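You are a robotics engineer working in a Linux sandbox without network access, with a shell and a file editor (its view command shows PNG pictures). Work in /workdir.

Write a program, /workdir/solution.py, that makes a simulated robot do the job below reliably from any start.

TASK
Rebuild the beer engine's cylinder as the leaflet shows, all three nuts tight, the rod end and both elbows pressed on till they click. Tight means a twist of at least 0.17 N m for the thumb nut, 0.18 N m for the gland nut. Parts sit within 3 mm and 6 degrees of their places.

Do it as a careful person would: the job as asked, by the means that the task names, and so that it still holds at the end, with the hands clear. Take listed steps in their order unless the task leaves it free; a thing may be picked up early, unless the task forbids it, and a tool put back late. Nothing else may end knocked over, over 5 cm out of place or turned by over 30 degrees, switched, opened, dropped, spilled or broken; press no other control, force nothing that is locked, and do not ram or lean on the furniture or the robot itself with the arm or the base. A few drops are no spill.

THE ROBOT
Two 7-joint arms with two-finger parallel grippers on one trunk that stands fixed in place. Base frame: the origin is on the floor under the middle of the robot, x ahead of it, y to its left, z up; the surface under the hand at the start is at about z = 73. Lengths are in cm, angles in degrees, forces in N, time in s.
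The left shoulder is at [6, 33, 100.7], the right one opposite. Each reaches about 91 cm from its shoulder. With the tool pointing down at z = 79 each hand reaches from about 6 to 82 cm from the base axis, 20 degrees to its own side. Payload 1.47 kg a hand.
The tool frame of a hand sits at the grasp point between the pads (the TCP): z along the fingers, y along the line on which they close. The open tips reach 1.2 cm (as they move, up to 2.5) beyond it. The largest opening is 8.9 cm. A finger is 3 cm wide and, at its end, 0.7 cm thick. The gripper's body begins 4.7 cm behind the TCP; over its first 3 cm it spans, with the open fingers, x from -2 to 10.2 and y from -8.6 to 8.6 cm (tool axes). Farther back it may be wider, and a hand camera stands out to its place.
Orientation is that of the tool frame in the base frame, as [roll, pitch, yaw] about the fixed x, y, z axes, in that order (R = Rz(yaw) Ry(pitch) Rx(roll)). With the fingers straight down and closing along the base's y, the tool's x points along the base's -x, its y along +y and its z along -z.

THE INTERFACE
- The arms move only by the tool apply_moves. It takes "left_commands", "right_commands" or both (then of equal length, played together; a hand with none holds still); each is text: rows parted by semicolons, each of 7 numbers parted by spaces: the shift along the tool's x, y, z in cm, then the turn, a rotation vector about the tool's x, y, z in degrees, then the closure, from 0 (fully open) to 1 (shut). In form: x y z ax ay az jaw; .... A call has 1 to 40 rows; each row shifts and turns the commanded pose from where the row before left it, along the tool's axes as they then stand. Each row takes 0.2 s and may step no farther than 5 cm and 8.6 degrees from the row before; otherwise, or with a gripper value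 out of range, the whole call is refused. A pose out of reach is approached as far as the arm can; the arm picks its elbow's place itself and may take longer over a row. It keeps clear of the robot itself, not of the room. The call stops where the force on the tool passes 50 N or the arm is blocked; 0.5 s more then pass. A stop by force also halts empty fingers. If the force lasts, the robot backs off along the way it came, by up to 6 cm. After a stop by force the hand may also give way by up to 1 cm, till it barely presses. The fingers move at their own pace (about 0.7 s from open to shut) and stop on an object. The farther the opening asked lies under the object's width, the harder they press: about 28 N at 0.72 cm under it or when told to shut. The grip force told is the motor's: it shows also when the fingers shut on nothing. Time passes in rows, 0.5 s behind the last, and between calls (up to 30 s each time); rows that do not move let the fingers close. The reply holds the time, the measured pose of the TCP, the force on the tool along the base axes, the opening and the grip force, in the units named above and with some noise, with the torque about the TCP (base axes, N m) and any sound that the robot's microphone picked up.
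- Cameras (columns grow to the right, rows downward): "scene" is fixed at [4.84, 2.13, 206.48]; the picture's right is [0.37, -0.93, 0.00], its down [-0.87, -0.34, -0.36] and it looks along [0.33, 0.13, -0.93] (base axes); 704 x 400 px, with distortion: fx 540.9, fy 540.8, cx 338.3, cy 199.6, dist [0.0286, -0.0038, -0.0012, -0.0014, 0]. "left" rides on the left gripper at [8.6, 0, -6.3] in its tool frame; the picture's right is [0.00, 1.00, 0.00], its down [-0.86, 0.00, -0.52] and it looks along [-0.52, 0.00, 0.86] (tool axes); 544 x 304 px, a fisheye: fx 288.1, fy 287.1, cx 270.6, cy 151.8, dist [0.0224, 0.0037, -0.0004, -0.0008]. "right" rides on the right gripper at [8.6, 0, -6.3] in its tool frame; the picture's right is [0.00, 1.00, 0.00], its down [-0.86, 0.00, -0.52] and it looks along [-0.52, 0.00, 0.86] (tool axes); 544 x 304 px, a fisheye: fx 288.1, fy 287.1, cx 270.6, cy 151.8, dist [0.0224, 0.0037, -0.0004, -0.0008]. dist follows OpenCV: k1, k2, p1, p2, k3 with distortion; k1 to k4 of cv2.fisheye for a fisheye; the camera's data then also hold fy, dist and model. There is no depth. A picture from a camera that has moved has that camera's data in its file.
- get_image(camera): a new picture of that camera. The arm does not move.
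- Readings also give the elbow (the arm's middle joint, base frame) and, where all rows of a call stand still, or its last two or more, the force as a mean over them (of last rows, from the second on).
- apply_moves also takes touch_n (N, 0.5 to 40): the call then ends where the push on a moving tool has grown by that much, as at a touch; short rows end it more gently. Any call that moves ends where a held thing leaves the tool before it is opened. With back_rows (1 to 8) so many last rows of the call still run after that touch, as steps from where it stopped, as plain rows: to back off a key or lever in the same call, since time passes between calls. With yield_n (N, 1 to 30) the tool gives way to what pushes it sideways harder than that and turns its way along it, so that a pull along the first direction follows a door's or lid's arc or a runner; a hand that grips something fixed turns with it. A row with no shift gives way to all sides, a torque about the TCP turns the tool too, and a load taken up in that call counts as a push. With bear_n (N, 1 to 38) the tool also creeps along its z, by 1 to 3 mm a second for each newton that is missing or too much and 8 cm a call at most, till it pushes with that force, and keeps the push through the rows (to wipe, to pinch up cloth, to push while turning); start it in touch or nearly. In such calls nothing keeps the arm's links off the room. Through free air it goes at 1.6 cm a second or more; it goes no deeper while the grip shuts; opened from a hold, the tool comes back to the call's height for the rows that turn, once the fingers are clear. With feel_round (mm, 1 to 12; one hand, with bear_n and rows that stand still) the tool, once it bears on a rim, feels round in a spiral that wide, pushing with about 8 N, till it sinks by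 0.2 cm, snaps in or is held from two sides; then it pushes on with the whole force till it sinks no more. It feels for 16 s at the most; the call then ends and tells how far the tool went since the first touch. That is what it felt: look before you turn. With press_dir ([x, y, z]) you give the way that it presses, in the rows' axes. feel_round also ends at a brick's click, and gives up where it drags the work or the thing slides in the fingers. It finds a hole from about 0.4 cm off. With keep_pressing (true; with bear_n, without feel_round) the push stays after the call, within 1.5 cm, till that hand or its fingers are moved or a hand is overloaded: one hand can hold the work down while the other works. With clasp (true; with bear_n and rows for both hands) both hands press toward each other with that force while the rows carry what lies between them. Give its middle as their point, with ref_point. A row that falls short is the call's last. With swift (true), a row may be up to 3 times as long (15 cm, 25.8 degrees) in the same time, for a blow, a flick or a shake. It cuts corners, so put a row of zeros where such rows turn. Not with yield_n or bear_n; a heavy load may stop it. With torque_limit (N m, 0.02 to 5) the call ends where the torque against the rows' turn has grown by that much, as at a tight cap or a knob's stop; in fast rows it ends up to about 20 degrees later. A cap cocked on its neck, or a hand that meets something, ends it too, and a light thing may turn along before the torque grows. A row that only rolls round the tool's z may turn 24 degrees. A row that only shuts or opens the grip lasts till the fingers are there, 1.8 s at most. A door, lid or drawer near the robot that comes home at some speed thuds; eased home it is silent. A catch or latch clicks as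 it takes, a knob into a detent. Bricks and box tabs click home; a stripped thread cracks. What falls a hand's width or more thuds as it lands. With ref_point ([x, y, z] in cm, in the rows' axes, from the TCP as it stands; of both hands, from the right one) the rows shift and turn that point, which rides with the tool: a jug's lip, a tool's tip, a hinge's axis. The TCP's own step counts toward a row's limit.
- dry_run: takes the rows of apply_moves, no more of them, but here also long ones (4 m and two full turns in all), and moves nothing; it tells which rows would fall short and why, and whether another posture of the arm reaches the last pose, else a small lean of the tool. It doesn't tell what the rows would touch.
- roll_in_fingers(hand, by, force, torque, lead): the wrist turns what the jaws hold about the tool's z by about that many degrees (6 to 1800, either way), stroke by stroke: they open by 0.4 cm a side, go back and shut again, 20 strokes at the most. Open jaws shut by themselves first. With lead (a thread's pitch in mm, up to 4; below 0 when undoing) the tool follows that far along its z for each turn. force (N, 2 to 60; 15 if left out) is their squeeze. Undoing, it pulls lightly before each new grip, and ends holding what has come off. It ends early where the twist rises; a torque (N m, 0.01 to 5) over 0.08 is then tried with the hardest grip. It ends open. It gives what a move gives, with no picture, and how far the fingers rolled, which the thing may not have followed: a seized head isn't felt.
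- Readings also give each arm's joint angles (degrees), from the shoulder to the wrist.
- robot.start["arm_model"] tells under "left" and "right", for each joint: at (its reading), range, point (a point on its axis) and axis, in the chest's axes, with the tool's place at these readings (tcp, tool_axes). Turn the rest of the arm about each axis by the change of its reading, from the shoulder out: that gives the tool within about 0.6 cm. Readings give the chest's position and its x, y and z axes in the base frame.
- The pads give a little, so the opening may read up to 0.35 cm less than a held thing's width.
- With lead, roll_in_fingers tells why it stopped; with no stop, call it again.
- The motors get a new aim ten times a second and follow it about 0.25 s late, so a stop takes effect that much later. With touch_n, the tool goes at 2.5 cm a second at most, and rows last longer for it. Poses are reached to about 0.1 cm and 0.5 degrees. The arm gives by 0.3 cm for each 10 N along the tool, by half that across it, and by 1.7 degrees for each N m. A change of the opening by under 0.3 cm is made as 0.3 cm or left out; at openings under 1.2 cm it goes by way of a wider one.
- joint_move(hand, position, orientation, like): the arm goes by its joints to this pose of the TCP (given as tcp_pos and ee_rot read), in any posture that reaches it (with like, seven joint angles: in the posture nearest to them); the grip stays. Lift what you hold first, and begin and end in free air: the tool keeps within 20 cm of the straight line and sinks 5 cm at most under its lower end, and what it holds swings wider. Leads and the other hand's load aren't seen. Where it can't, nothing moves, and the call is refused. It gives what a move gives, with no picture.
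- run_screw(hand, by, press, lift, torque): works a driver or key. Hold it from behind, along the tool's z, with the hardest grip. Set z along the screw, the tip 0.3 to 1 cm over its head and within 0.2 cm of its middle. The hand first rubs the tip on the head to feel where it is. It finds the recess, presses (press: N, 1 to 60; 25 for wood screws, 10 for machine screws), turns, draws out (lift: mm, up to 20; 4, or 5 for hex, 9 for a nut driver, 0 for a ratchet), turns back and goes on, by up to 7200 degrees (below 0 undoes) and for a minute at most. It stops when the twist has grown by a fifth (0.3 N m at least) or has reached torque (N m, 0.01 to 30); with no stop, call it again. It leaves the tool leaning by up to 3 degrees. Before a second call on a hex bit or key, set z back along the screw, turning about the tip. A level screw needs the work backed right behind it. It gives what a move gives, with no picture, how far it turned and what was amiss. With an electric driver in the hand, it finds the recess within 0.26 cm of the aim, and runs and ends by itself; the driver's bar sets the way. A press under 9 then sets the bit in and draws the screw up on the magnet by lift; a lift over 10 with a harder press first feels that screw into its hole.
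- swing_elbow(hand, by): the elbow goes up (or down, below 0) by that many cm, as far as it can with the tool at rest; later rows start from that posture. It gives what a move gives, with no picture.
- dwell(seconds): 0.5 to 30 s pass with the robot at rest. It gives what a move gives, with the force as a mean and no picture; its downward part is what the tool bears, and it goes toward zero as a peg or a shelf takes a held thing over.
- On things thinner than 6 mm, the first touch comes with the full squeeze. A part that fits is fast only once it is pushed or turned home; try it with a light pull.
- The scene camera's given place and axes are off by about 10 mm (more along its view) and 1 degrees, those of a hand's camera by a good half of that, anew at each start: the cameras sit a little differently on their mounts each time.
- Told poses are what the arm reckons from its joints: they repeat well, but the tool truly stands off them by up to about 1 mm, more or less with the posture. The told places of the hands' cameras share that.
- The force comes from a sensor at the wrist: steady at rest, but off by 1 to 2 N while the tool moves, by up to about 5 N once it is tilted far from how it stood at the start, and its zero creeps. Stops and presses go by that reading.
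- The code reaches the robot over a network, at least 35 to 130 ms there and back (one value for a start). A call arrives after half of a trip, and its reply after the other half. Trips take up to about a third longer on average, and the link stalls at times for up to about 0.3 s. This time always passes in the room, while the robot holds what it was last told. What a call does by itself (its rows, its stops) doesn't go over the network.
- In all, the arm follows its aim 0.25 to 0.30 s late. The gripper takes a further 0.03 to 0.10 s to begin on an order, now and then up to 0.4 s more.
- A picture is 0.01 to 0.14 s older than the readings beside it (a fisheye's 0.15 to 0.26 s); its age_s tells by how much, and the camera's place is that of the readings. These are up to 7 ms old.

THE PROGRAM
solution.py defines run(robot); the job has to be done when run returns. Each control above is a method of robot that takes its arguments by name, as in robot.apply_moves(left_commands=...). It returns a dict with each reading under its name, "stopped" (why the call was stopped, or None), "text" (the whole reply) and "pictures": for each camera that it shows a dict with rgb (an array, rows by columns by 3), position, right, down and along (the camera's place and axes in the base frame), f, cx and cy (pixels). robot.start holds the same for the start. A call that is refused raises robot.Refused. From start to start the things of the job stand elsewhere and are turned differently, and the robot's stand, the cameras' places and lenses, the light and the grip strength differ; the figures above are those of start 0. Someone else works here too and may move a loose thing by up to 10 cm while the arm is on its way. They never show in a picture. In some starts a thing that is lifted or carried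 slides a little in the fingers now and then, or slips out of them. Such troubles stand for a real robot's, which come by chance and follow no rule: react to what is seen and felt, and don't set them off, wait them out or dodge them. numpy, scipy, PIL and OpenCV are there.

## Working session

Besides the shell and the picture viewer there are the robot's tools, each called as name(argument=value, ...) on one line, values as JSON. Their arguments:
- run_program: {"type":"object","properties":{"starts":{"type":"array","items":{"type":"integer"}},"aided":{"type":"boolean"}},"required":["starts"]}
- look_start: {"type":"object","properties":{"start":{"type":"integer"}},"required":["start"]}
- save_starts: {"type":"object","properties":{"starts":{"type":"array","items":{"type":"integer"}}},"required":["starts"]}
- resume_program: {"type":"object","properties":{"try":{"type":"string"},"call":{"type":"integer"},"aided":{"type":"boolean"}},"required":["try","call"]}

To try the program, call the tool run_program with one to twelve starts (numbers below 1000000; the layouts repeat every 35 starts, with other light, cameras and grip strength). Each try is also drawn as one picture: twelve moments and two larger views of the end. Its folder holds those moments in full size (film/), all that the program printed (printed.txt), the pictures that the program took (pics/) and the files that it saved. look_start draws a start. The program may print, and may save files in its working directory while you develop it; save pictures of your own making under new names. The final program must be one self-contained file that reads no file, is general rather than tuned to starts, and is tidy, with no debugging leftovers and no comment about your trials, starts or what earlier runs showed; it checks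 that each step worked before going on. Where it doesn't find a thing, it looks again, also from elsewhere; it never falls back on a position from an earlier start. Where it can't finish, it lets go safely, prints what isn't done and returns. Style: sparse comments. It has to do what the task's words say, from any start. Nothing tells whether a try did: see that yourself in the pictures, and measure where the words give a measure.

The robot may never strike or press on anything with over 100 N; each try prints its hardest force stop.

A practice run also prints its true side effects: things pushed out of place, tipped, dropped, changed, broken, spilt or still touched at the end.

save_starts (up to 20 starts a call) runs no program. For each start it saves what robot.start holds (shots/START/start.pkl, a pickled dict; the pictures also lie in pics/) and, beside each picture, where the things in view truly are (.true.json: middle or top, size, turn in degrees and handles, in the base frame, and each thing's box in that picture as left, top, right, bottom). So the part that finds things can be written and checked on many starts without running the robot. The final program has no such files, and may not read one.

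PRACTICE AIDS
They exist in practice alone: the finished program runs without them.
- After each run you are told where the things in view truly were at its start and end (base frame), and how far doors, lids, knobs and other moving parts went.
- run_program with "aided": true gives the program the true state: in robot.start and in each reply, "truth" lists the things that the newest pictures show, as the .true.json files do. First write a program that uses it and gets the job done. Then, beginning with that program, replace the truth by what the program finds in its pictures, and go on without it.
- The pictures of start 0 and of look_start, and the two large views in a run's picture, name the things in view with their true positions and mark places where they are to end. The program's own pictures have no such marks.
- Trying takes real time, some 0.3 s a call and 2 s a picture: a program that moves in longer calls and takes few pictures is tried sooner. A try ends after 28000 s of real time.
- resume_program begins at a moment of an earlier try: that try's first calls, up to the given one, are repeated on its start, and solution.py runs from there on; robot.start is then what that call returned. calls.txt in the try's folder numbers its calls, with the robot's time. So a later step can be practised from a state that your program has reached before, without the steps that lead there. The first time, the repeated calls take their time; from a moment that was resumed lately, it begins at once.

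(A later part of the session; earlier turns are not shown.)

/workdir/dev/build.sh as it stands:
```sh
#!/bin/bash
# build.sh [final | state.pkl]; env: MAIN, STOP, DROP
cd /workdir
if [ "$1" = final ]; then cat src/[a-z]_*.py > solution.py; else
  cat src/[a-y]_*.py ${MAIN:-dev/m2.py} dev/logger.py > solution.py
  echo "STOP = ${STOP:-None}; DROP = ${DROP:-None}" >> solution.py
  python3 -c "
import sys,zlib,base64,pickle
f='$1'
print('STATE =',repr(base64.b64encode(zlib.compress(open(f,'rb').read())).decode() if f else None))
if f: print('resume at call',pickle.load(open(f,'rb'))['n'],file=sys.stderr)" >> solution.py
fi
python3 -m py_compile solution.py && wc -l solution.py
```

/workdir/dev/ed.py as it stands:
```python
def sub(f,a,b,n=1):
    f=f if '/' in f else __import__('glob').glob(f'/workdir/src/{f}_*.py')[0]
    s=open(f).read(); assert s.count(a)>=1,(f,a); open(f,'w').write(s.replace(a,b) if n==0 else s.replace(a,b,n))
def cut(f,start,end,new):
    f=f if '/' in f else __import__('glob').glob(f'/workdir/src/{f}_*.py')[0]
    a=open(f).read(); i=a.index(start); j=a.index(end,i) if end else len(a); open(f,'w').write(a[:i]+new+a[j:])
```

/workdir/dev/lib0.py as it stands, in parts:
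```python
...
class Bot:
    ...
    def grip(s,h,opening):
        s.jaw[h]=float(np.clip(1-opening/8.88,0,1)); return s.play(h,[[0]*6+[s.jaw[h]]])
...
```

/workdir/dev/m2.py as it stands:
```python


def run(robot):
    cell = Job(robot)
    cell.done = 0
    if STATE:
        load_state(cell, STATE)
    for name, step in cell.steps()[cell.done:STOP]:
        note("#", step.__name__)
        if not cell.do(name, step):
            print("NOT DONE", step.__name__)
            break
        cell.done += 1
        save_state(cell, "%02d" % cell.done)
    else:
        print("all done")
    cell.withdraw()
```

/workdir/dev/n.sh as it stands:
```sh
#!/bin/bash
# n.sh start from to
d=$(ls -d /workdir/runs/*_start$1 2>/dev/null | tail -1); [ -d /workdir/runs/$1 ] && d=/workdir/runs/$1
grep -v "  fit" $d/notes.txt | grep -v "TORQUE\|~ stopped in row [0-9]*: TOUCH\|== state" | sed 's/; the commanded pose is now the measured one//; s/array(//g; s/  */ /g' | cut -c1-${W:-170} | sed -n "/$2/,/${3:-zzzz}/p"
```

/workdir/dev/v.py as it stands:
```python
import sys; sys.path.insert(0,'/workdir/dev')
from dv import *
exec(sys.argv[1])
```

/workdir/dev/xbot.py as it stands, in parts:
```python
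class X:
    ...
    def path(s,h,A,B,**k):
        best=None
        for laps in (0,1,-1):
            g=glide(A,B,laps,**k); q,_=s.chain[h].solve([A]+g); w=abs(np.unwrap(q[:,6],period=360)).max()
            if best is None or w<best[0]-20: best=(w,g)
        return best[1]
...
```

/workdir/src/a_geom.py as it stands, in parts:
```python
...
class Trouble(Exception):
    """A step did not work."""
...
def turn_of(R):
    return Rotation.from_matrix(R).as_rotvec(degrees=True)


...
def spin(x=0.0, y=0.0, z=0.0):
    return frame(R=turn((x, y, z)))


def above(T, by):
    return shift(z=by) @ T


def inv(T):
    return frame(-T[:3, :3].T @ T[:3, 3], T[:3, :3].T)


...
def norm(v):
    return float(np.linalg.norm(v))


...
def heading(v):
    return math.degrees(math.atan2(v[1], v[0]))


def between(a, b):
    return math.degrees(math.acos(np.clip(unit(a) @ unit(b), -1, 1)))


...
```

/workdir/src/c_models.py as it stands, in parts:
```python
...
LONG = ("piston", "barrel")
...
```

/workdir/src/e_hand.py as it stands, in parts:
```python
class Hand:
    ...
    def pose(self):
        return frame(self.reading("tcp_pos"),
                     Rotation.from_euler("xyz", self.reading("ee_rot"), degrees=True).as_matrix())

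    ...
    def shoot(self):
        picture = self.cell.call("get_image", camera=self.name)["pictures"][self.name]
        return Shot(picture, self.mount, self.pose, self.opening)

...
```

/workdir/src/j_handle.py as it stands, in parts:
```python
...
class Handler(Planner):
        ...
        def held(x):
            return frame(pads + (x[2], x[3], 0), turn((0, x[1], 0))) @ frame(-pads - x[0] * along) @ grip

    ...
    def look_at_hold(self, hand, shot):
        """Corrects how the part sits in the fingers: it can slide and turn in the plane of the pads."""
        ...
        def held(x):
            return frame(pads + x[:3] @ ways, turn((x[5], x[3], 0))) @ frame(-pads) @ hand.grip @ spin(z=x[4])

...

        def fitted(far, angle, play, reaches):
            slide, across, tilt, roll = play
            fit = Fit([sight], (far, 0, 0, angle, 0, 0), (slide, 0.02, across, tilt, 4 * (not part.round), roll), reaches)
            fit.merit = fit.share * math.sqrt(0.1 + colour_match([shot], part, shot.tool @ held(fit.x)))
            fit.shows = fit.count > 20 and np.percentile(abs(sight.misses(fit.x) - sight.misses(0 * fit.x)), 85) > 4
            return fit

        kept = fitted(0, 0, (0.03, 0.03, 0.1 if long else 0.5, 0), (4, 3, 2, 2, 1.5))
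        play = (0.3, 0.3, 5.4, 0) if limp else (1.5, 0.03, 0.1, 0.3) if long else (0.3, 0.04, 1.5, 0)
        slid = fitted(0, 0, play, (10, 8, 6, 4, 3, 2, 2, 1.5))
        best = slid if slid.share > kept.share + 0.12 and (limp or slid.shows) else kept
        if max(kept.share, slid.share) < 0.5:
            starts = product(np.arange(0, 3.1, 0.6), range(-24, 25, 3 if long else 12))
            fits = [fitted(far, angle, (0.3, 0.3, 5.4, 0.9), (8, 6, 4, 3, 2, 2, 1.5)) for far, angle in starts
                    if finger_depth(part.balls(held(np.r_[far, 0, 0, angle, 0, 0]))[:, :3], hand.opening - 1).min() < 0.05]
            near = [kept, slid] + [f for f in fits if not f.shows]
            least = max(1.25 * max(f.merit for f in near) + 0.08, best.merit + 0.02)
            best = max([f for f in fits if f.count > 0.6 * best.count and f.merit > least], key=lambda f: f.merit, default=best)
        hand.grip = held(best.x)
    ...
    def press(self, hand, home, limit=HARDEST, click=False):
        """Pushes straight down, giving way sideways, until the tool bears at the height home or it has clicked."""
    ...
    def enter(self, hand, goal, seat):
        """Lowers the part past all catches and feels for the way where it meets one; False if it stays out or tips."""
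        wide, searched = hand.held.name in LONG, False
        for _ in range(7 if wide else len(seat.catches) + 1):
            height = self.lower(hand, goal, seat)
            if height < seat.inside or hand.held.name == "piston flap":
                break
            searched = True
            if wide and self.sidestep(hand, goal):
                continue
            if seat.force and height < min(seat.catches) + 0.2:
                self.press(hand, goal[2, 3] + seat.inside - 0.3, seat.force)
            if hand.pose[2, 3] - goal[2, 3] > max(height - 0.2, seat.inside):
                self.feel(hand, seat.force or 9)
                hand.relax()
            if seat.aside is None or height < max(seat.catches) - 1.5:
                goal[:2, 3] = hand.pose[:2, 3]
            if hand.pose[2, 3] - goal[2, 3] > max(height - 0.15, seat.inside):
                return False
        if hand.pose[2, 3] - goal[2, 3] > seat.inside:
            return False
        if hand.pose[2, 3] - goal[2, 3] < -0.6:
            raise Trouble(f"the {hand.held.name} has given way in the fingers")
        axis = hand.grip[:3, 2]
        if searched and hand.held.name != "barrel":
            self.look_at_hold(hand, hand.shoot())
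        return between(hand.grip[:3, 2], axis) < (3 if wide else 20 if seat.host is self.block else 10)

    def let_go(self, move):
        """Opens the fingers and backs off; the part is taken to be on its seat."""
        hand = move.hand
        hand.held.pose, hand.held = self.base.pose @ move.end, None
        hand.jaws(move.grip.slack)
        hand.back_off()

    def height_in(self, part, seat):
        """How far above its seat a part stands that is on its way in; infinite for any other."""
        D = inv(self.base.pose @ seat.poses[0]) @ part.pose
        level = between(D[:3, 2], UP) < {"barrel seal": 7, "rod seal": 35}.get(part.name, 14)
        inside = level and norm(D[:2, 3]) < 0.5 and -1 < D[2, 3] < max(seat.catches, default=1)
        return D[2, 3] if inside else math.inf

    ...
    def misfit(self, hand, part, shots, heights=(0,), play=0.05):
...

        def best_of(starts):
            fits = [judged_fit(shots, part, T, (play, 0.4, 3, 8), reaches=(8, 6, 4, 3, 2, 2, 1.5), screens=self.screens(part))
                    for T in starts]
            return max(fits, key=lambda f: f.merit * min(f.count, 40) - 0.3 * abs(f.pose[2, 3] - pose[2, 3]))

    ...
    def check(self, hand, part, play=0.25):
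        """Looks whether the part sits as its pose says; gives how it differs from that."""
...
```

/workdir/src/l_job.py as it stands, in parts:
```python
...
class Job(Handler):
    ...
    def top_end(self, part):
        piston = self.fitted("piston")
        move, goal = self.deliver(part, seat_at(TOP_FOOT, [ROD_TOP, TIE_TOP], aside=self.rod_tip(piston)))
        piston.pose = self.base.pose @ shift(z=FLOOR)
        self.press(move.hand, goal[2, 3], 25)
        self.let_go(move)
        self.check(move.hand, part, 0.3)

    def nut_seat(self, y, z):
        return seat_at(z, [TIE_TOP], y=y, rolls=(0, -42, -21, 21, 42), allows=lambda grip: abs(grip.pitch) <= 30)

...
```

run_program(starts=[2030,2032,2033,2038,2039,2050,2055,2057,2058,2059,2063,2064], aided=false)

```text
start 2030: the program ran to its end; ended at 1505 s after 859 calls; force stops 0; side effects: none; picture: runs/043_start2030/film.png
truly, at the start (base frame, cm): inlet valve middle [47.2, 40.0, 74.4], turned -147.0 degrees; barrel seal middle [41.7, 14.6, 73.3], turned 73.0 degrees; barrel seal middle [57.6, 29.6, 73.3], turned -148.0 degrees; cylinder barrel middle [51.0, 47.3, 78.9], turned 37.0 degrees; piston middle [47.3, 28.6, 83.5], turned -165.0 degrees; piston flap middle [65.4, 31.6, 73.4], turned -110.0 degrees; top end middle [64.4, -8.3, 75.2], turned -97.0 degrees; rod seal middle [41.6, 36.3, 73.5], turned -23.0 degrees; thumb nut middle [52.0, -2.4, 73.9], turned -12.0 degrees; thumb nut middle [67.3, 16.7, 73.9], turned -175.0 degrees; gland nut middle [39.5, -9.5, 74.0], turned -113.0 degrees; rod end middle [42.1, 7.8, 73.9], turned 0.0 degrees; inlet elbow middle [40.5, -18.8, 73.7], turned -121.0 degrees; outlet elbow middle [31.6, 30.3, 73.7], turned 5.0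 degrees
truly, at the end (base frame, cm): barrel seal middle [55.7, 12.0, 76.5], turned 161.0 degrees; cylinder barrel middle [55.7, 12.1, 82.2], turned -39.0 degrees; piston middle [55.8, 12.0, 86.7], turned 163.0 degrees; piston flap middle [55.9, 12.0, 79.4], turned -138.0 degrees; top end middle [54.4, 12.0, 90.3], turned -90.0 degrees; thumb nut middle [55.8, 7.0, 90.4], turned 13.0 degrees; thumb nut middle [55.8, 17.0, 90.4], turned -132.0 degrees; gland nut middle [55.9, 12.0, 92.4], turned -90.0 degrees; rod end middle [55.8, 12.0, 97.9], turned -90.0 degrees; inlet elbow middle [49.2, 12.0, 76.8], turned -89.0 degrees; outlet elbow middle [50.5, 12.0, 90.1], turned -89.0 degrees; blue stopper middle [46.3, -58.5, 76.4], turned 90.0 degrees; red stopper middle [46.3, -64.5, 76.4], turned 90.0 degrees; red decanter middle [55.3, -61.0, 79.7], turned 90.0 degrees
top_end: the top end has left the fingers
all done
real 2376 cpu 111

start 2032: the program ran to its end; ended at 1347 s after 740 calls; force stops 0; side effects: none; picture: runs/043_start2032/film.png
truly, at the start (base frame, cm): inlet valve middle [55.7, -53.2, 74.4], turned -31.0 degrees; barrel seal middle [68.4, -28.6, 73.3], turned -131.0 degrees; barrel seal middle [83.9, -29.0, 73.3], turned 157.0 degrees; cylinder barrel middle [67.7, -2.0, 78.9], turned 38.0 degrees; piston middle [58.6, -14.7, 83.5], turned -4.0 degrees; piston flap middle [66.1, -51.8, 73.4], turned 79.0 degrees; top end middle [39.6, -52.5, 75.2], turned -137.0 degrees; rod seal middle [60.5, -25.8, 73.5], turned 96.0 degrees; thumb nut middle [64.6, -58.1, 73.9], turned -115.0 degrees; thumb nut middle [34.0, -45.0, 73.9], turned -118.0 degrees; gland nut middle [55.7, -23.1, 74.0], turned -48.0 degrees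; rod end middle [55.0, -61.4, 73.9], turned -92.0 degrees; inlet elbow middle [38.6, -36.8, 73.7], turned 166.0 degrees; outlet elbow middle [23.2, -45.6, 73.7], turned 4.0 degrees
truly, at the end (base frame, cm): inlet valve middle [58.5, -41.6, 76.3], turned 14.0 degrees; barrel seal middle [58.6, -41.6, 76.6], turned -86.0 degrees; cylinder barrel middle [58.6, -41.6, 82.1], turned 23.0 degrees; piston middle [58.5, -41.6, 86.7], turned -35.0 degrees; piston flap middle [58.5, -41.7, 79.4], turned -2.0 degrees; top end middle [57.6, -40.6, 90.3], turned -135.0 degrees; rod seal middle [58.6, -41.6, 92.5], turned 88.0 degrees; thumb nut middle [62.1, -38.1, 90.4], turned 34.0 degrees; thumb nut middle [55.0, -45.1, 90.4], turned -73.0 degrees; gland nut middle [58.6, -41.7, 92.4], turned -91.0 degrees; rod end middle [58.5, -41.6, 97.8], turned -90.0 degrees; inlet elbow middle [53.9, -37.0, 76.8], turned -134.0 degrees; outlet elbow middle [54.8, -37.9, 90.1], turned -135.0 degrees
all done
real 2225 cpu 85

start 2033: the program ran to its end; ended at 1747 s after 933 calls; force stops 0; side effects: none; picture: runs/043_start2033/film.png
truly, at the start (base frame, cm): inlet valve middle [47.4, -0.5, 75.0], turned 146.0 degrees; barrel seal middle [47.5, 8.5, 73.3], turned -67.0 degrees; barrel seal middle [38.1, 25.1, 73.3], turned 81.0 degrees; cylinder barrel middle [62.2, 28.1, 78.9], turned 26.0 degrees; piston middle [63.7, -2.4, 83.5], turned -145.0 degrees; piston flap middle [29.8, 5.4, 73.4], turned 6.0 degrees; top end middle [58.1, -26.2, 75.2], turned -110.0 degrees; rod seal middle [65.6, 8.1, 73.5], turned 85.0 degrees; thumb nut middle [60.6, -13.5, 73.9], turned -75.0 degrees; thumb nut middle [38.5, -19.5, 73.9], turned 151.0 degrees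; gland nut middle [39.7, -26.9, 74.0], turned 27.0 degrees; rod end middle [40.8, -35.5, 73.9], turned -149.0 degrees; inlet elbow middle [45.8, -19.7, 73.7], turned 33.0 degrees; outlet elbow middle [27.1, 5.7, 74.2], turned 170.0 degrees
truly, at the end (base frame, cm): barrel seal middle [50.9, -8.0, 76.5], turned -126.0 degrees; cylinder barrel middle [51.0, -8.0, 82.1], turned -33.0 degrees; piston middle [50.9, -8.0, 86.7], turned -144.0 degrees; top end middle [49.4, -8.0, 90.3], turned -91.0 degrees; thumb nut middle [50.8, -3.0, 90.4], turned 106.0 degrees; thumb nut middle [50.8, -13.0, 90.4], turned -147.0 degrees; gland nut middle [50.8, -8.0, 92.4], turned 41.0 degrees; rod end middle [50.9, -8.0, 97.8], turned 165.0 degrees; inlet elbow middle [44.3, -8.0, 76.8], turned -92.0 degrees; outlet elbow middle [45.5, -8.0, 90.1], turned -90.0 degrees
top_end: the top end has left the fingers
all done
real 2843 cpu 136

start 2038: the program ran to its end; ended at 1615 s after 859 calls; force stops 0; side effects: none; picture: runs/043_start2038/film.png
truly, at the start (base frame, cm): inlet valve middle [47.9, 17.5, 74.4], turned 31.0 degrees; barrel seal middle [54.2, 35.6, 73.3], turned 137.0 degrees; barrel seal middle [50.0, 24.8, 73.3], turned 38.0 degrees; cylinder barrel middle [66.6, 39.5, 78.9], turned -30.0 degrees; piston middle [45.4, 37.0, 83.5], turned -91.0 degrees; piston flap middle [42.3, 30.4, 73.4], turned -167.0 degrees; top end middle [65.6, -5.6, 75.2], turned -54.0 degrees; rod seal middle [54.3, 42.2, 73.5], turned 87.0 degrees; thumb nut middle [54.7, -15.2, 73.9], turned -69.0 degrees; thumb nut middle [36.6, 1.0, 73.9], turned -15.0 degrees; gland nut middle [43.3, -3.7, 74.0], turned -149.0 degrees; rod end middle [53.3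, -1.0, 73.9], turned -53.0 degrees; inlet elbow middle [67.8, 19.5, 73.9], turned 58.0 degrees; outlet elbow middle [36.2, -8.4, 73.7], turned -86.0 degrees
truly, at the end (base frame, cm): barrel seal middle [60.8, 12.0, 76.5], turned 8.0 degrees; cylinder barrel middle [60.8, 12.0, 82.1], turned -105.0 degrees; piston middle [60.8, 12.0, 86.7], turned -105.0 degrees; top end middle [59.4, 12.0, 90.3], turned -90.0 degrees; thumb nut middle [60.8, 7.0, 90.4], turned -137.0 degrees; thumb nut middle [60.8, 17.0, 90.4], turned 125.0 degrees; gland nut middle [60.9, 12.0, 92.4], turned -142.0 degrees; rod end middle [60.8, 12.0, 97.8], turned 152.0 degrees; inlet elbow middle [54.3, 12.0, 76.8], turned -89.0 degrees; outlet elbow middle [55.5, 12.1, 90.1], turned -92.0 degrees; blue stopper middle [51.3, -58.5, 76.4], turned 90.0 degrees; red stopper middle [51.3, -64.5, 76.4], turned 90.0 degrees
gland_nut: the gland nut has left the fingers
all done
real 2512 cpu 216

start 2039: the program ran to its end; ended at 1501 s after 819 calls; force stops 0; side effects: none; picture: runs/043_start2039/film.png
truly, at the start (base frame, cm): inlet valve middle [52.3, 32.2, 74.4], turned 177.0 degrees; barrel seal middle [68.6, 27.6, 73.3], turned 130.0 degrees; barrel seal middle [54.6, 25.3, 73.3], turned -157.0 degrees; cylinder barrel middle [77.6, 26.6, 78.9], turned -81.0 degrees; piston middle [68.2, 47.5, 83.5], turned 180.0 degrees; piston flap middle [54.1, 9.0, 73.4], turned -68.0 degrees; top end middle [58.5, -7.0, 75.2], turned -110.0 degrees; rod seal middle [76.9, 32.8, 73.5], turned 118.0 degrees; thumb nut middle [43.7, -0.9, 73.9], turned 174.0 degrees; thumb nut middle [46.7, -14.4, 73.9], turned -128.0 degrees; gland nut middle [70.9, -6.2,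 74.0], turned -43.0 degrees; rod end middle [45.5, -5.3, 73.9], turned 170.0 degrees; inlet elbow middle [40.9, 38.5, 73.7], turned -176.0 degrees; outlet elbow middle [75.8, 16.7, 73.7], turned -45.0 degrees
truly, at the end (base frame, cm): barrel seal middle [65.9, 12.1, 76.5], turned 10.0 degrees; cylinder barrel middle [65.8, 12.1, 82.2], turned -171.0 degrees; piston middle [65.9, 12.0, 86.7], turned 148.0 degrees; top end middle [64.4, 12.0, 90.3], turned -90.0 degrees; thumb nut middle [65.8, 17.0, 90.4], turned -76.0 degrees; thumb nut middle [65.8, 7.0, 90.4], turned 150.0 degrees; gland nut middle [65.9, 12.0, 92.4], turned -35.0 degrees; rod end middle [65.9, 12.0, 97.8], turned -120.0 degrees; inlet elbow middle [59.2, 12.0, 76.8], turned -89.0 degrees; outlet elbow middle [60.5, 12.0, 90.1], turned -90.0 degrees
all done
real 2436 cpu 104

start 2050: the program ran to its end; ended at 2120 s after 1104 calls; force stops 0; side effects: none; picture: runs/043_start2050/film.png
truly, at the start (base frame, cm): inlet valve middle [60.1, 2.2, 74.4], turned 162.0 degrees; barrel seal middle [52.2, 23.3, 73.3], turned -105.0 degrees; barrel seal middle [37.2, -2.4, 73.3], turned -53.0 degrees; cylinder barrel middle [36.4, 22.1, 78.9], turned -111.0 degrees; piston middle [62.0, 15.5, 83.5], turned 143.0 degrees; piston flap middle [41.9, 6.9, 73.4], turned 1.0 degrees; top end middle [55.0, -27.8, 75.2], turned -93.0 degrees; rod seal middle [37.7, 34.1, 73.5], turned -61.0 degrees; thumb nut middle [48.5, 5.3, 73.9], turned -38.0 degrees; thumb nut middle [61.6, -7.0, 73.9], turned 96.0 degrees; gland nut middle [31.3, -23.5, 74.0], turned -116.0 degrees; rod end middle [40.7, -20.8, 73.9], turned 51.0 degrees; inlet elbow middle [29.8, 22.2, 73.7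], turned 96.0 degrees; outlet elbow middle [36.1, 8.9, 73.7], turned -36.0 degrees
truly, at the end (base frame, cm): barrel seal middle [50.9, -7.9, 76.5], turned -130.0 degrees; cylinder barrel middle [50.9, -7.8, 82.2], turned -111.0 degrees; piston middle [50.9, -7.9, 86.7], turned 112.0 degrees; top end middle [49.4, -8.0, 90.3], turned -90.0 degrees; thumb nut middle [50.8, -13.0, 90.4], turned -43.0 degrees; thumb nut middle [50.8, -3.0, 90.4], turned 123.0 degrees; gland nut middle [50.9, -8.0, 92.4], turned -112.0 degrees; rod end middle [50.9, -8.0, 97.8], turned 73.0 degrees; inlet elbow middle [44.3, -8.0, 76.8], turned -90.0 degrees; outlet elbow middle [45.5, -8.0, 90.1], turned -90.0 degrees
first_nut: the thumb nut has left the fingers
first_nut: the thumb nut has left the fingers
inlet_elbow: the inlet elbow has left the fingers
all done
real 3387 cpu 187

start 2055: the program ran to its end; ended at 1446 s after 675 calls; force stops 0; side effects: none; picture: runs/043_start2055/film.png
truly, at the start (base frame, cm): inlet valve middle [50.0, 17.3, 74.4], turned -37.0 degrees; barrel seal middle [45.2, 34.6, 73.3], turned -158.0 degrees; barrel seal middle [47.9, 25.8, 73.3], turned -88.0 degrees; cylinder barrel middle [68.5, -5.7, 78.9], turned 171.0 degrees; piston middle [64.6, 29.6, 83.5], turned 116.0 degrees; piston flap middle [41.6, 13.7, 73.4], turned -95.0 degrees; top end middle [64.6, -21.9, 75.2], turned 22.0 degrees; rod seal middle [44.6, 8.4, 73.5], turned 117.0 degrees; thumb nut middle [51.2, -10.8, 73.9], turned 58.0 degrees; thumb nut middle [36.4, -16.9, 73.9], turned -118.0 degrees; gland nut middle [42.0, -16.3, 74.0], turned 172.0 degrees; rod end middle [59.9, -11.8, 73.9], turned -167.0 degrees; inlet elbow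 middle [67.0, 1.5, 73.7], turned -98.0 degrees; outlet elbow middle [60.6, 14.0, 73.7], turned -62.0 degrees
truly, at the end (base frame, cm): barrel seal middle [55.7, 2.2, 87.7], turned 101.0 degrees; barrel seal middle [55.7, 2.1, 76.5], turned -156.0 degrees; cylinder barrel middle [55.7, 2.1, 82.1], turned -160.0 degrees; piston middle [55.9, 2.0, 86.7], turned 87.0 degrees; piston flap middle [55.7, 2.0, 79.4], turned -135.0 degrees; top end middle [54.7, 2.2, 93.0], turned -105.0 degrees; rod seal middle [44.6, 8.4, 73.5], turned 117.0 degrees; thumb nut middle [51.2, -10.8, 73.9], turned 58.0 degrees; thumb nut middle [36.4, -16.9, 73.9], turned -118.0 degrees; gland nut middle [42.0, -16.3, 74.0], turned 172.0 degrees; rod end middle [60.0, -12.1, 73.9], turned -99.0 degrees; inlet elbow middle [67.0, 1.5, 73.7], turned -98.0 degrees; outlet elbow middle [60.6, 14.0, 73.7], turned -62.0 degrees; blue stopper middle [46.3, -68.5, 76.4], turned 90.0 degrees
top_end: the top end is not on its seat
top_end: not found: top end
top_end: not found: top end
top_end: not found: top end
top_end: not found: top end
top_end: not found: top end
top_end: not found: top end
top_end: not found: top end
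top_end: not found: top end
NOT DONE top_end
real 1810 cpu 165

start 2057: the program ran to its end; ended at 1896 s after 1026 calls; force stops 0; side effects: none; picture: runs/043_start2057/film.png
truly, at the start (base frame, cm): inlet valve middle [44.7, -15.6, 74.4], turned 30.0 degrees; barrel seal middle [66.7, 22.4, 73.3], turned 95.0 degrees; barrel seal middle [43.2, 29.7, 73.3], turned 156.0 degrees; cylinder barrel middle [54.8, 26.1, 78.9], turned -136.0 degrees; piston middle [59.9, 34.1, 83.5], turned 176.0 degrees; piston flap middle [46.9, 13.6, 73.4], turned 23.0 degrees; top end middle [55.5, -8.8, 75.2], turned -152.0 degrees; rod seal middle [46.0, 3.3, 73.5], turned -88.0 degrees; thumb nut middle [61.1, -23.1, 73.9], turned -26.0 degrees; thumb nut middle [55.8, -20.1, 73.9], turned -144.0 degrees; gland nut middle [72.1, -10.1, 74.0], turned 179.0 degrees; rod end middle [49.9, 5.6, 73.9], turned 121.0 degrees; inlet elbow middle [37.4, -12.4, 73.7], turned 11.0 degrees; outlet elbow middle [37.9, 31.1, 74.6], turned -164.0 degrees
truly, at the end (base frame, cm): barrel seal middle [60.8, 7.1, 76.5], turned 19.0 degrees; cylinder barrel middle [60.9, 7.0, 82.1], turned 164.0 degrees; piston middle [60.9, 7.1, 86.7], turned 145.0 degrees; piston flap middle [60.9, 7.1, 79.4], turned -27.0 degrees; top end middle [59.4, 7.0, 90.3], turned -90.0 degrees; thumb nut middle [60.8, 2.0, 90.4], turned 20.0 degrees; thumb nut middle [60.8, 12.0, 90.4], turned 6.0 degrees; gland nut middle [60.9, 7.0, 92.4], turned -174.0 degrees; rod end middle [61.0, 7.1, 97.8], turned 120.0 degrees; inlet elbow middle [54.2, 7.0, 76.8], turned -91.0 degrees; outlet elbow middle [55.5, 7.0, 90.1], turned -89.0 degrees; blue stopper middle [51.3, -63.5,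 76.4], turned 90.0 degrees
first_nut: the thumb nut has left the fingers
all done
real 2822 cpu 194

start 2058: the program ran to its end; ended at 1438 s after 803 calls; force stops 1, the hardest at 50 N; side effects: none; picture: runs/043_start2058/film.png
truly, at the start (base frame, cm): inlet valve middle [41.0, -10.7, 74.4], turned 13.0 degrees; barrel seal middle [44.8, 29.6, 73.3], turned -80.0 degrees; barrel seal middle [54.4, 29.6, 73.3], turned 76.0 degrees; cylinder barrel middle [48.3, 49.2, 78.9], turned 104.0 degrees; piston middle [71.0, 17.0, 83.5], turned -65.0 degrees; piston flap middle [66.8, 24.5, 73.4], turned -164.0 degrees; top end middle [60.4, -12.3, 75.2], turned -144.0 degrees; rod seal middle [46.6, 9.9, 73.5], turned 67.0 degrees; thumb nut middle [52.7, 19.9, 73.9], turned -99.0 degrees; thumb nut middle [46.6, -3.5, 73.9], turned 84.0 degrees; gland nut middle [36.5, 17.2, 74.0], turned -22.0 degrees; rod end middle [44.1, -16.5, 73.9], turned -154.0 degrees; inlet elbow middle [38.0, 24.2, 73.7], turned 37.0 degrees; outlet elbow middle [50.7, 1.3, 73.7], turned -67.0 degrees
truly, at the end (base frame, cm): barrel seal middle [60.9, 7.1, 76.5], turned -16.0 degrees; cylinder barrel middle [60.9, 7.1, 82.1], turned 31.0 degrees; piston middle [60.9, 7.1, 86.7], turned -83.0 degrees; piston flap middle [60.8, 7.1, 79.4], turned 178.0 degrees; top end middle [59.4, 7.0, 90.3], turned -90.0 degrees; thumb nut middle [60.8, 12.0, 90.4], turned -71.0 degrees; thumb nut middle [60.8, 2.0, 90.4], turned 15.0 degrees; gland nut middle [60.9, 7.0, 92.4], turned -24.0 degrees; rod end middle [61.0, 7.0, 97.8], turned -120.0 degrees; inlet elbow middle [54.2, 7.0, 76.8], turned -91.0 degrees; outlet elbow middle [55.5, 7.0, 90.1],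 turned -89.0 degrees; blue stopper middle [51.3, -63.5, 76.4], turned 90.0 degrees
upper_seal: no way to press the barrel seal
outlet_elbow: the outlet elbow has left the fingers
all done
real 2226 cpu 118

start 2059: the program ran to its end; ended at 1686 s after 922 calls; force stops 0; side effects: none; picture: runs/043_start2059/film.png
truly, at the start (base frame, cm): inlet valve middle [56.5, 19.2, 74.4], turned -108.0 degrees; barrel seal middle [48.0, 9.0, 73.3], turned -176.0 degrees; barrel seal middle [55.1, 28.7, 73.3], turned 116.0 degrees; cylinder barrel middle [69.8, 25.5, 78.9], turned 154.0 degrees; piston middle [70.5, 16.4, 83.5], turned 47.0 degrees; piston flap middle [65.4, 35.7, 73.4], turned -154.0 degrees; top end middle [69.3, -19.0, 75.2], turned -176.0 degrees; rod seal middle [73.2, 9.3, 73.5], turned 95.0 degrees; thumb nut middle [46.2, -8.4, 73.9], turned -93.0 degrees; thumb nut middle [72.7, -10.6, 73.9], turned -58.0 degrees; gland nut middle [74.2, -0.2, 74.0], turned -155.0 degrees; rod end middle [45.9, -2.7, 73.9], turned 1.0 degrees; inlet elbow middle [57.6, -25.5, 73.7], turned -125.0 degrees; outlet elbow middle [46.7, 24.3, 73.7], turned -176.0 degrees
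truly, at the end (base frame, cm): barrel seal middle [60.9, 2.0, 76.5], turned -116.0 degrees; barrel seal middle [61.0, 2.0, 87.7], turned 140.0 degrees; cylinder barrel middle [60.9, 2.0, 82.1], turned 124.0 degrees; piston middle [60.8, 2.0, 86.7], turned 34.0 degrees; piston flap middle [60.8, 2.0, 79.4], turned 174.0 degrees; top end middle [59.4, 2.0, 90.3], turned -90.0 degrees; thumb nut middle [60.8, 7.0, 90.4], turned -14.0 degrees; thumb nut middle [60.8, -3.0, 90.4], turned -22.0 degrees; gland nut middle [60.9, 2.0, 92.4], turned 152.0 degrees; rod end middle [60.8, 2.0, 97.8], turned 150.0 degrees; inlet elbow middle [54.2, 2.0, 76.8], turned -90.0 degrees; outlet elbow middle [55.5, 2.0, 90.1], turned -90.0 degrees
all done
real 2538 cpu 127

start 2063: the program ran to its end; ended at 1619 s after 875 calls; force stops 0; side effects: none; picture: runs/043_start2063/film.png
truly, at the start (base frame, cm): inlet valve middle [49.0, 11.8, 74.4], turned 56.0 degrees; barrel seal middle [60.0, 19.5, 73.3], turned 93.0 degrees; barrel seal middle [42.6, 28.5, 73.3], turned 175.0 degrees; cylinder barrel middle [35.3, 12.9, 78.9], turned -92.0 degrees; piston middle [59.1, 11.9, 83.5], turned 3.0 degrees; piston flap middle [68.4, 11.6, 73.4], turned -69.0 degrees; top end middle [61.2, -22.2, 75.2], turned 52.0 degrees; rod seal middle [44.0, 17.4, 73.5], turned -109.0 degrees; thumb nut middle [49.8, -20.6, 73.9], turned -86.0 degrees; thumb nut middle [44.0, -14.4, 73.9], turned -33.0 degrees; gland nut middle [42.5, -2.8, 74.0], turned 157.0 degrees; rod end middle [42.1, -27.3, 73.9], turned -70.0 degrees; inlet elbow middle [62.0, 3.9, 74.4], turned 35.0 degrees; outlet elbow middle [63.6, -3.2, 73.7], turned -24.0 degrees
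truly, at the end (base frame, cm): barrel seal middle [55.8, -3.0, 76.5], turned 17.0 degrees; cylinder barrel middle [55.9, -3.1, 82.1], turned -93.0 degrees; piston middle [55.9, -3.0, 86.7], turned -17.0 degrees; top end middle [54.4, -3.0, 90.3], turned -90.0 degrees; thumb nut middle [55.8, -8.0, 90.4], turned -154.0 degrees; thumb nut middle [55.8, 2.0, 90.4], turned 20.0 degrees; gland nut middle [55.9, -3.0, 92.4], turned 130.0 degrees; rod end middle [55.9, -3.0, 97.8], turned -180.0 degrees; inlet elbow middle [49.3, -3.0, 76.8], turned -90.0 degrees; outlet elbow middle [50.5, -3.0, 90.1], turned -89.0 degrees
flap: the piston flap has left the fingers
all done
real 2523 cpu 152

start 2064: the program ran to its end; ended at 2344 s after 1137 calls; force stops 0; side effects: none; picture: runs/043_start2064/film.png
truly, at the start (base frame, cm): inlet valve middle [47.0, 42.8, 74.4], turned 88.0 degrees; barrel seal middle [64.5, 32.4, 73.3], turned 2.0 degrees; barrel seal middle [43.5, 12.2, 73.3], turned -145.0 degrees; cylinder barrel middle [65.8, 18.2, 78.9], turned -132.0 degrees; piston middle [43.4, 48.7, 83.5], turned -131.0 degrees; piston flap middle [35.9, 28.6, 73.4], turned 43.0 degrees; top end middle [55.7, -7.5, 75.2], turned -174.0 degrees; rod seal middle [48.5, 22.8, 73.5], turned 104.0 degrees; thumb nut middle [65.6, 4.2, 73.9], turned 128.0 degrees; thumb nut middle [43.7, 19.9, 73.9], turned 121.0 degrees; gland nut middle [41.0, 0.3, 74.0], turned 45.0 degrees; rod end middle [43.4, -9.9, 73.9], turned 167.0 degrees; inlet elbow middle [50.6, 28.1, 73.7], turned 40.0 degrees; outlet elbow middle [50.2, 4.9, 74.3], turned 103.0 degrees
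truly, at the end (base frame, cm): barrel seal middle [55.8, 12.0, 76.5], turned -85.0 degrees; cylinder barrel middle [55.8, 12.1, 82.1], turned -178.0 degrees; piston middle [55.8, 12.0, 86.7], turned 167.0 degrees; top end middle [54.4, 12.0, 90.3], turned -90.0 degrees; thumb nut middle [55.8, 17.0, 90.4], turned 52.0 degrees; thumb nut middle [55.8, 7.0, 90.4], turned 173.0 degrees; gland nut middle [55.9, 12.0, 92.4], turned -69.0 degrees; rod end middle [55.8, 12.0, 97.9], turned -59.0 degrees; inlet elbow middle [49.3, 12.0, 76.8], turned -92.0 degrees; outlet elbow middle [50.5, 11.9, 90.1], turned -87.0 degrees; blue stopper middle [46.3, -58.5, 76.4], turned 90.0 degrees; red stopper middle [46.3, -64.5, 76.4], turned 90.0 degrees; red decanter middle [55.3, -61.0, 79.7], turned 90.0 degrees
rod_seal: the rod seal has left the fingers
gland_nut: the gland nut has left the fingers
gland_nut: the gland nut has left the fingers
gland_nut: the gland nut has left the fingers
all done
real 3131 cpu 365
```

```bash
cd /workdir; W=220 dev/n.sh 043_start2055 "# top_end" | head -22; grep "  fit" runs/043_start2055/notes.txt | awk -F'[][]' '$2>290 && $2<345' | head -30 | cut -c1-150
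```

```text
[277] # top_end
[281] tip [-0.03 -0. 0. ] unseen
[281] move top end right p0 w2.6 s3.8 
[290] close True 2.61 24.0 
[293] hold 
[298] lower 3.15 [-0.03 -0.11 0.02] 
[299] ~ the right tool went since the first touch: [0.29, -0.57, -0.55] | stopped in row 2: it sank and bears again, or is held from two sides
[299] feel [56.19 1.51 95.85] [-0.08 -1.22 7.6 ] 
[301] lower 2.87 [ 0.57 2.99 -0.18] 
[302] ~ the right tool went since the first touch: [0.31, 0.14, -0.2]
[302] feel [56.59 1.82 95.83] [-0.17 -0.92 7.61] 
[309] lower 2.71 [-0.13 -0.31 2.32] 
[310] ~ the right tool went since the first touch: [-0.22, -0.1, -0.22]
[310] feel [56.19 1.82 95.77] [-0.09 0.03 7.69] 
[317] hold 
[321] lower 2.88 [0.11 0.19 0.33] 
[322] ~ the right tool went since the first touch: [0.25, -0.08, -0.19]
[322] feel [56.09 2.07 95.94] [-0.05 -0.02 7.62] 
[328] lower 2.67 [ 0.01 -0.21 1.73] 
[329] ~ the right tool went since the first touch: [0.29, 0.05, -0.38]
[329] feel [56.29 1.96 95.55] [-0.16 0.1 7.6 ] 
[334] lower 2.31 [-0.09 -0.21 2.93] 
[293]   fit look_at_hold [-0.03 -0.02  0.01  0.04  0.03  0.  ] n 541 share 0.80
[293]   fit look_at_hold [-0.04 -0.02  0.01  0.16  0.01  0.  ] n 538 share 0.79
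[293]   fit look_at_seat [-0.03 -0.01  0.01  0.06] n 502 share 0.73
[317]   fit look_at_hold [-0.   -0.    0.01  0.1  -0.64  0.  ] n 538 share 0.24
[317]   fit look_at_hold [-0.01 -0.01  0.01  0.78 -0.16  0.  ] n 537 share 0.23
[317]   fit look_at_hold [ 0.13 -0.    0.11  1.09 -0.61  0.92] n 537 share 0.28
[317]   fit look_at_seat [-0.04 -0.    0.01  0.05] n 488 share 0.73
[340]   fit look_at_hold [-0.   -0.    0.    0.01 -0.43  0.  ] n 492 share 0.14
[340]   fit look_at_hold [-0.25 -0.    0.01 -1.19 -2.29  0.  ] n 487 share 0.13
[340]   fit look_at_hold [-0.18  0.   -0.22 -3.73 -0.23 -0.22] n 497 share 0.16
```

```bash
cd /workdir && W=220 dev/n.sh 043_start2055 "# top_end" | sed -n 23,42p; python3 dev/v.py "
calls('043_start2055',293,303,'right')
show_pics('043_start2055',None,283,375)" | cut -c1-200
```

```text
[335] ~ the right tool went since the first touch: [0.14, 0.1, -0.34]
[335] feel [56.48 1.93 95.19] [0.05 0.23 7.6 ] 
[340] hold 
[352] press False 1.95:7 1.93:13 1.91:17 1.90:21 1.89:23 1.89:25 1.91:8 1.91:4 1.87:4 1.87:4 1.90:4 1.90:2 
[355] seated top end unseen saw None merit 0.19 n 384
[359] seated top end unseen saw None merit 0.27 n 1007
[359] trouble the top end is not on its seat
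[359] !! top_end: the top end is not on its seat
[363] seated top end unseen saw None merit 0.26 n 1011
[363] trouble the top end is not on its seat
[434] trouble not found: top end
[434] !! top_end: not found: top end
[468] trouble not found: top end
[468] !! top_end: not found: top end
[502] trouble not found: top end
[502] !! top_end: not found: top end
[536] trouble not found: top end
[536] !! top_end: not found: top end
[572] trouble not found: top end
[572] !! top_end: not found: top end
293 pic right
294 apply 2  [ 55.8    2.05 102.99] [179.9  -0.4   0.1] op 2.61 24.3 F [0.1, 0.4, -1.4] M [-0.06, 0.01, -0.01] 
295 apply 2  [ 55.8    2.05 102.98] [179.9  -0.4   0.1] op 2.61 23.9 F [0.3, 0.2, -1.5] M [-0.04, 0.04, 0.0] 
296 apply 2  [ 55.84   1.98 103.03] [179.9  -0.4   0.1] op 2.61 24.5 F [0.1, 0.3, -1.6] M [-0.06, 0.01, -0.01] 
297 apply 3  [ 55.84   1.98 103.03] [179.9  -0.4   0.1] op 2.61 24.1 F [0.0, 0.3, -1.3] M [-0.04, 0.0, 0.0] 
298 apply 38 {'touch_n': 3} [55.87  2.05 96.4 ] [179.9  -0.3   0.1] op 2.61 24.2 F [0.0, 0.2, -1.4] M [-0.04, 0.01, 0.0] STOP
299 apply 2 {'bear_n': 9, 'feel_round': 3, 'press_dir': [-0.0052, -0.0017, 1.0]} [56.19  1.51 95.85] [-176.3   -1.2    1.3] op 2.57 23.4 F [0.0, 0.8, -1.6] M [0.02, 0.03, -0.01] STOP
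300 apply 3  [56.22  1.53 95.98] [-176.4   -1.2    1.3] op 2.57 23.8 F [-0.1, 0.4, -2.8] M [-0.03, -0.01, -0.01] 
301 apply 16 {'touch_n': 3} [56.18  1.75 96.12] [-179.2   -0.4    0.6] op 2.61 24.6 F [0.6, 3.3, -1.6] M [0.16, -0.04, 0.01] STOP
302 apply 2 {'bear_n': 9, 'feel_round': 3, 'press_dir': [-0.007, 0.014, 0.9999]} [56.59  1.82 95.83] [-179.3    0.2    0.4] op 2.64 24.5 F [-2.3, -4.3, 7.5] M [0.11, 0.05, 0.14] 
303 apply 3  [56.63  1.82 95.83] [-179.3    0.1    0.3] op 2.64 24.2 F [-1.5, -5.4, 6.8] M [0.25, 0.05, 0.11] 
```

View /tmp/m.png

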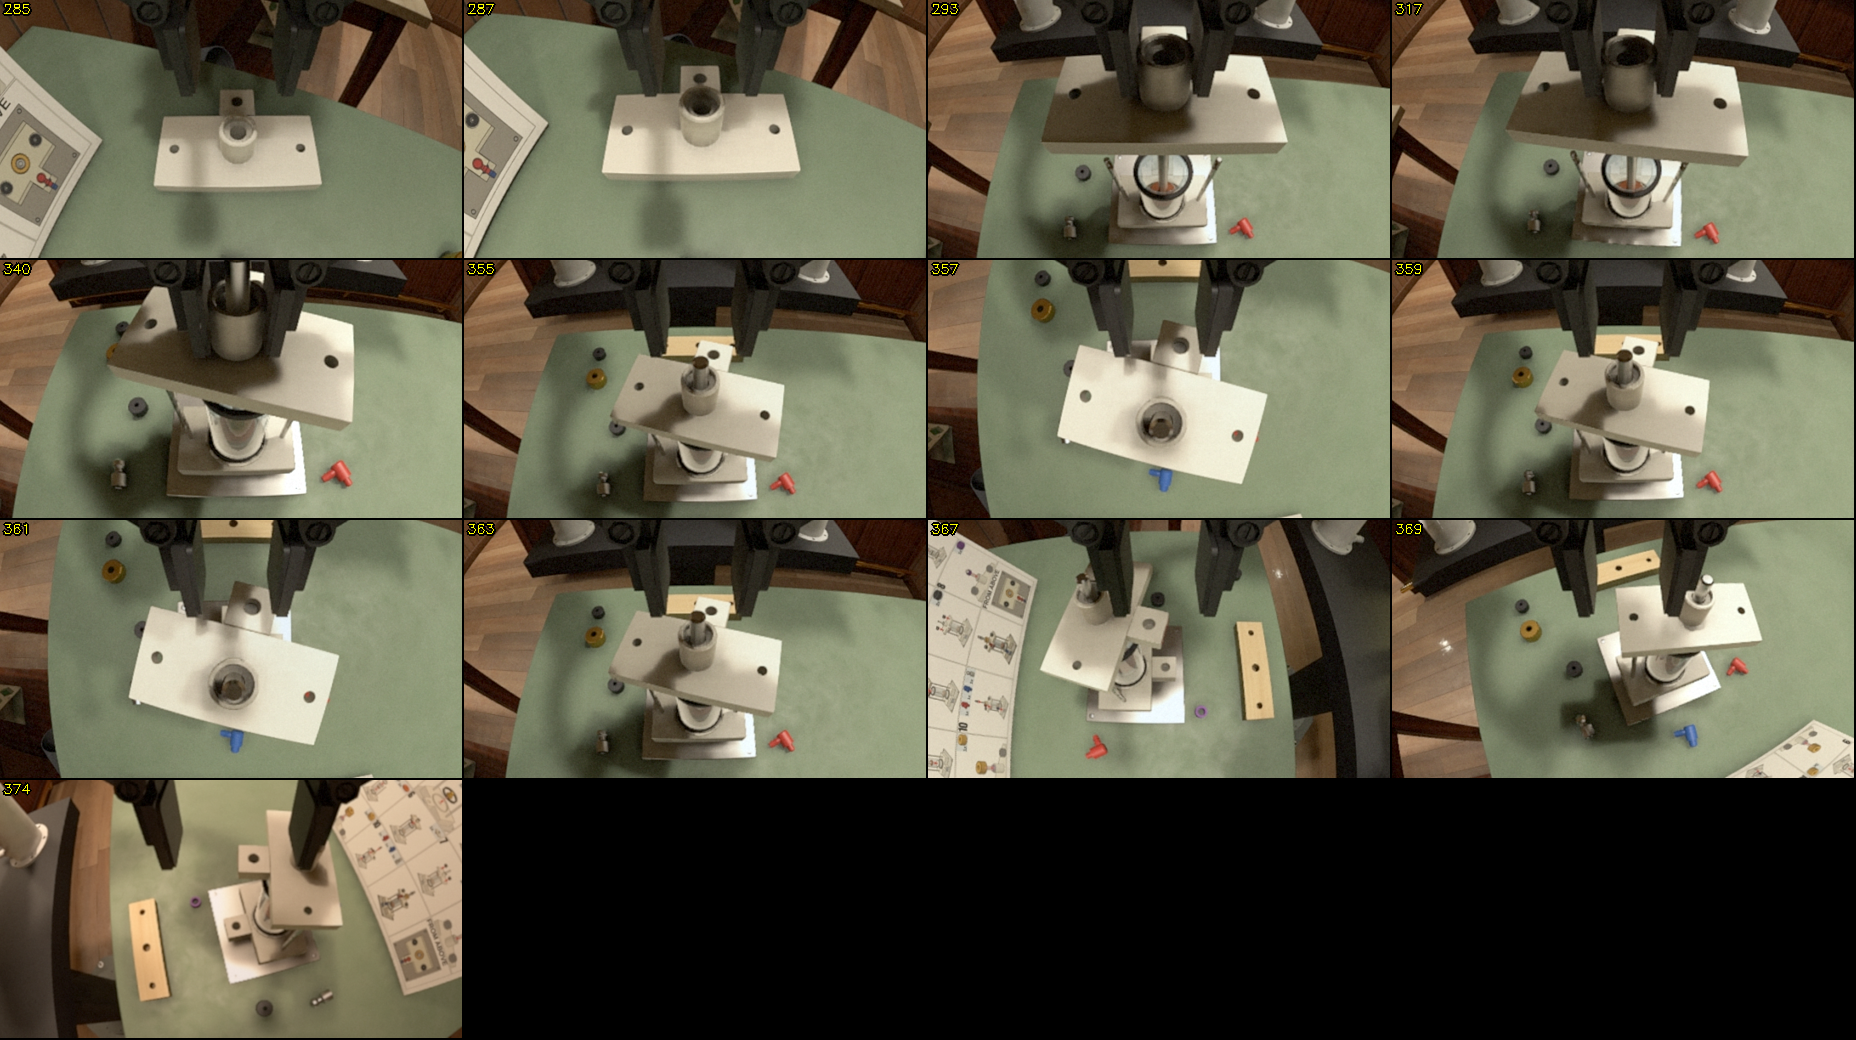

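```bash
cd /workdir && for d in runs/043_* runs/038_* runs/035_* runs/034_* runs/03[0-3]_*; do k=$(basename $d); W=120 dev/n.sh $k "# top_end" "# first" | grep "move\|lower\|feel\|!!" | head -9 | sed 's/\[[0-9]*\] //; s/move top end//; s/\(lower [0-9.-]*\) \[[^]]*\]/\1/; s/feel.*/feel/; s/ w2.6.*//; s/err.*//' | tr '\n' '|' | cut -c1-170 | sed "s/^/$k /"; echo; done | grep -v '^$' > /tmp/o; wc -l < /tmp/o; grep feel /tmp/o
```

```text
75
043_start2055  right p0|lower 3.15 |feel|lower 2.87 |feel|lower 2.71 |feel|lower 2.88 |feel|
043_start2057  left p0|lower 2.85 |feel|lower 0.24 |
038_start1023  left p30|lower 2.70 |feel|lower -0.06 |
034_start11  right p15|lower 2.58 |feel|lower -0.04 |
034_start16  right p30|lower 2.80 |feel|lower 0.68 |
034_start18  left p0|lower 3.07 |feel|lower 0.27 |
034_start5  right p15|lower 2.57 |feel|lower 0.31 |
034_start6  left p15|lower 2.67 |feel|lower -0.04 |
030_start71  left p30|lower 2.57 |feel|lower -0.08 |
033_start24  right p15|lower 9.07 |feel|lower 9.08 |feel|lower 9.04 |feel|!! top_end: the top end does not go in|lower -0.02 |
033_start6  left p15|lower 2.63 |feel|lower -0.07 |
```

```bash
cd /workdir && cat > /tmp/e1.py <<'EOF'
import sys; sys.path.insert(0,'dev')
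from ed import *
sub('j', '''        def fitted(far, angle, play, reaches):''', '''        def fitted(far, angle, play, reaches, yaw=0):''')
sub('j', '''(far, 0, 0, angle, 0, 0), (slide,''', '''(far, 0, 0, angle, yaw, 0), (slide,''')
sub('j', '''        best = slid if slid.share > kept.share + 0.12''', '''        if part.name == "top end" and slid.share < 0.65:
            slid = max((fitted(0, 0, play, (10, 8, 6, 4, 3, 2, 2, 1.5), yaw) for yaw in range(-24, 25, 3)), key=lambda f: f.share)
        best = slid if slid.share > kept.share + 0.12''')
sub('j', '''
        def best_of(starts):''', '''        if part.name == "top end" and len(starts) > 1:
            starts += [above(pose, 2.6) @ spin(z=yaw) for yaw in range(0, 360, 8)]

        def best_of(starts):''')
sub('j', '''        inside = level and norm(D[:2, 3]) < 0.5 and -1 < D[2, 3] < max(seat.catches, default=1)
''', '''        square = part.name != "top end" or abs(heading(D[:3, 0])) < 2.5 and D[2, 3] < seat.inside
        inside = level and square and norm(D[:2, 3]) < 0.5 and -1 < D[2, 3] < max(seat.catches, default=1)
''')
sub('j', '''        wide, searched = hand.held.name in LONG, False
''', '''        wide, plate, met = hand.held.name in LONG, hand.held.name == "top end", []
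''')
sub('j', '''            searched = True
''', '''            if plate and met and height > met[-1] - 1:
                return False
            met.append(height)
''')
cut('j', '''        axis = hand.grip[:3, 2]
        if searched''', '''    def let_go''', '''        before = hand.grip
        if met and hand.held.name != "barrel":
            self.look_at_hold(hand, hand.shoot())
        turned = norm(turn_of((inv(before) @ hand.grip)[:3, :3])) if plate else between(hand.grip[:3, 2], before[:3, 2])
        return turned < (3 if wide else 5 if plate else 20 if seat.host is self.block else 10)

''')
sub('l', '''        self.press(move.hand, goal[2, 3], 25)
        self.let_go(move)
        self.check(move.hand, part, 0.3)
''', '''        self.press(move.hand, goal[2, 3], 25)
        if move.hand.pose[2, 3] > goal[2, 3] + 1.5:
            raise Trouble("the top end stands on the tie rods")
        self.let_go(move)
        self.check(move.hand, part, 0.3)
''')
EOF
python3 /tmp/e1.py; bash dev/build.sh; python3 dev/v.py "
import time
c,S=cell_of('043_start2055','08')
p=part_of(c,'top end'); h=c.hands[1]
g=[g for g in grips(p) if g.pitch==0]
h.held=p; p.pose=None
for k in (293,317,340):
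    c.reply=c.log[k-1][2]
    if k==293:
        h.grip=min((inv(x.pose) for x in g),key=lambda G: abs(heading((inv(c.base.pose)@S[k].tool@G)[:3,0]))); G0=h.grip
    c.look_at_hold(h,S[k]); D=inv(G0)@h.grip; print(k,D[:3,3],turn_of(D[:3,:3]))
h.held=None
p.pose=c.base.pose@shift(z=TOP_FOOT); t=time.time()
off=c.misfit(h,p,[S[357],S[359]],np.arange(0,10.3,0.6),0.3)
print(time.time()-t,off is not None and (off[:3,3],turn_of(off[:3,:3])))
" 2>&1 | tail
```

```text
3196 solution.py
293 [ 0.007  0.016 -0.001] [-0.     0.039 -0.219]
317 [0.058 0.025 0.01 ] [ 0.1   -1.554 -7.357]
340 [0.049 0.023 0.015] [ 0.095 -1.525 -7.164]
15.660550355911255 (array([ 0.252, -0.149,  2.807]), array([ -0.016,  -0.734, -14.971]))
```

```bash
cd /workdir && STOP=9 bash dev/build.sh runs/043_start2055/state_08.pkl
```

```text
3196 solution.pyresume at call 277
```

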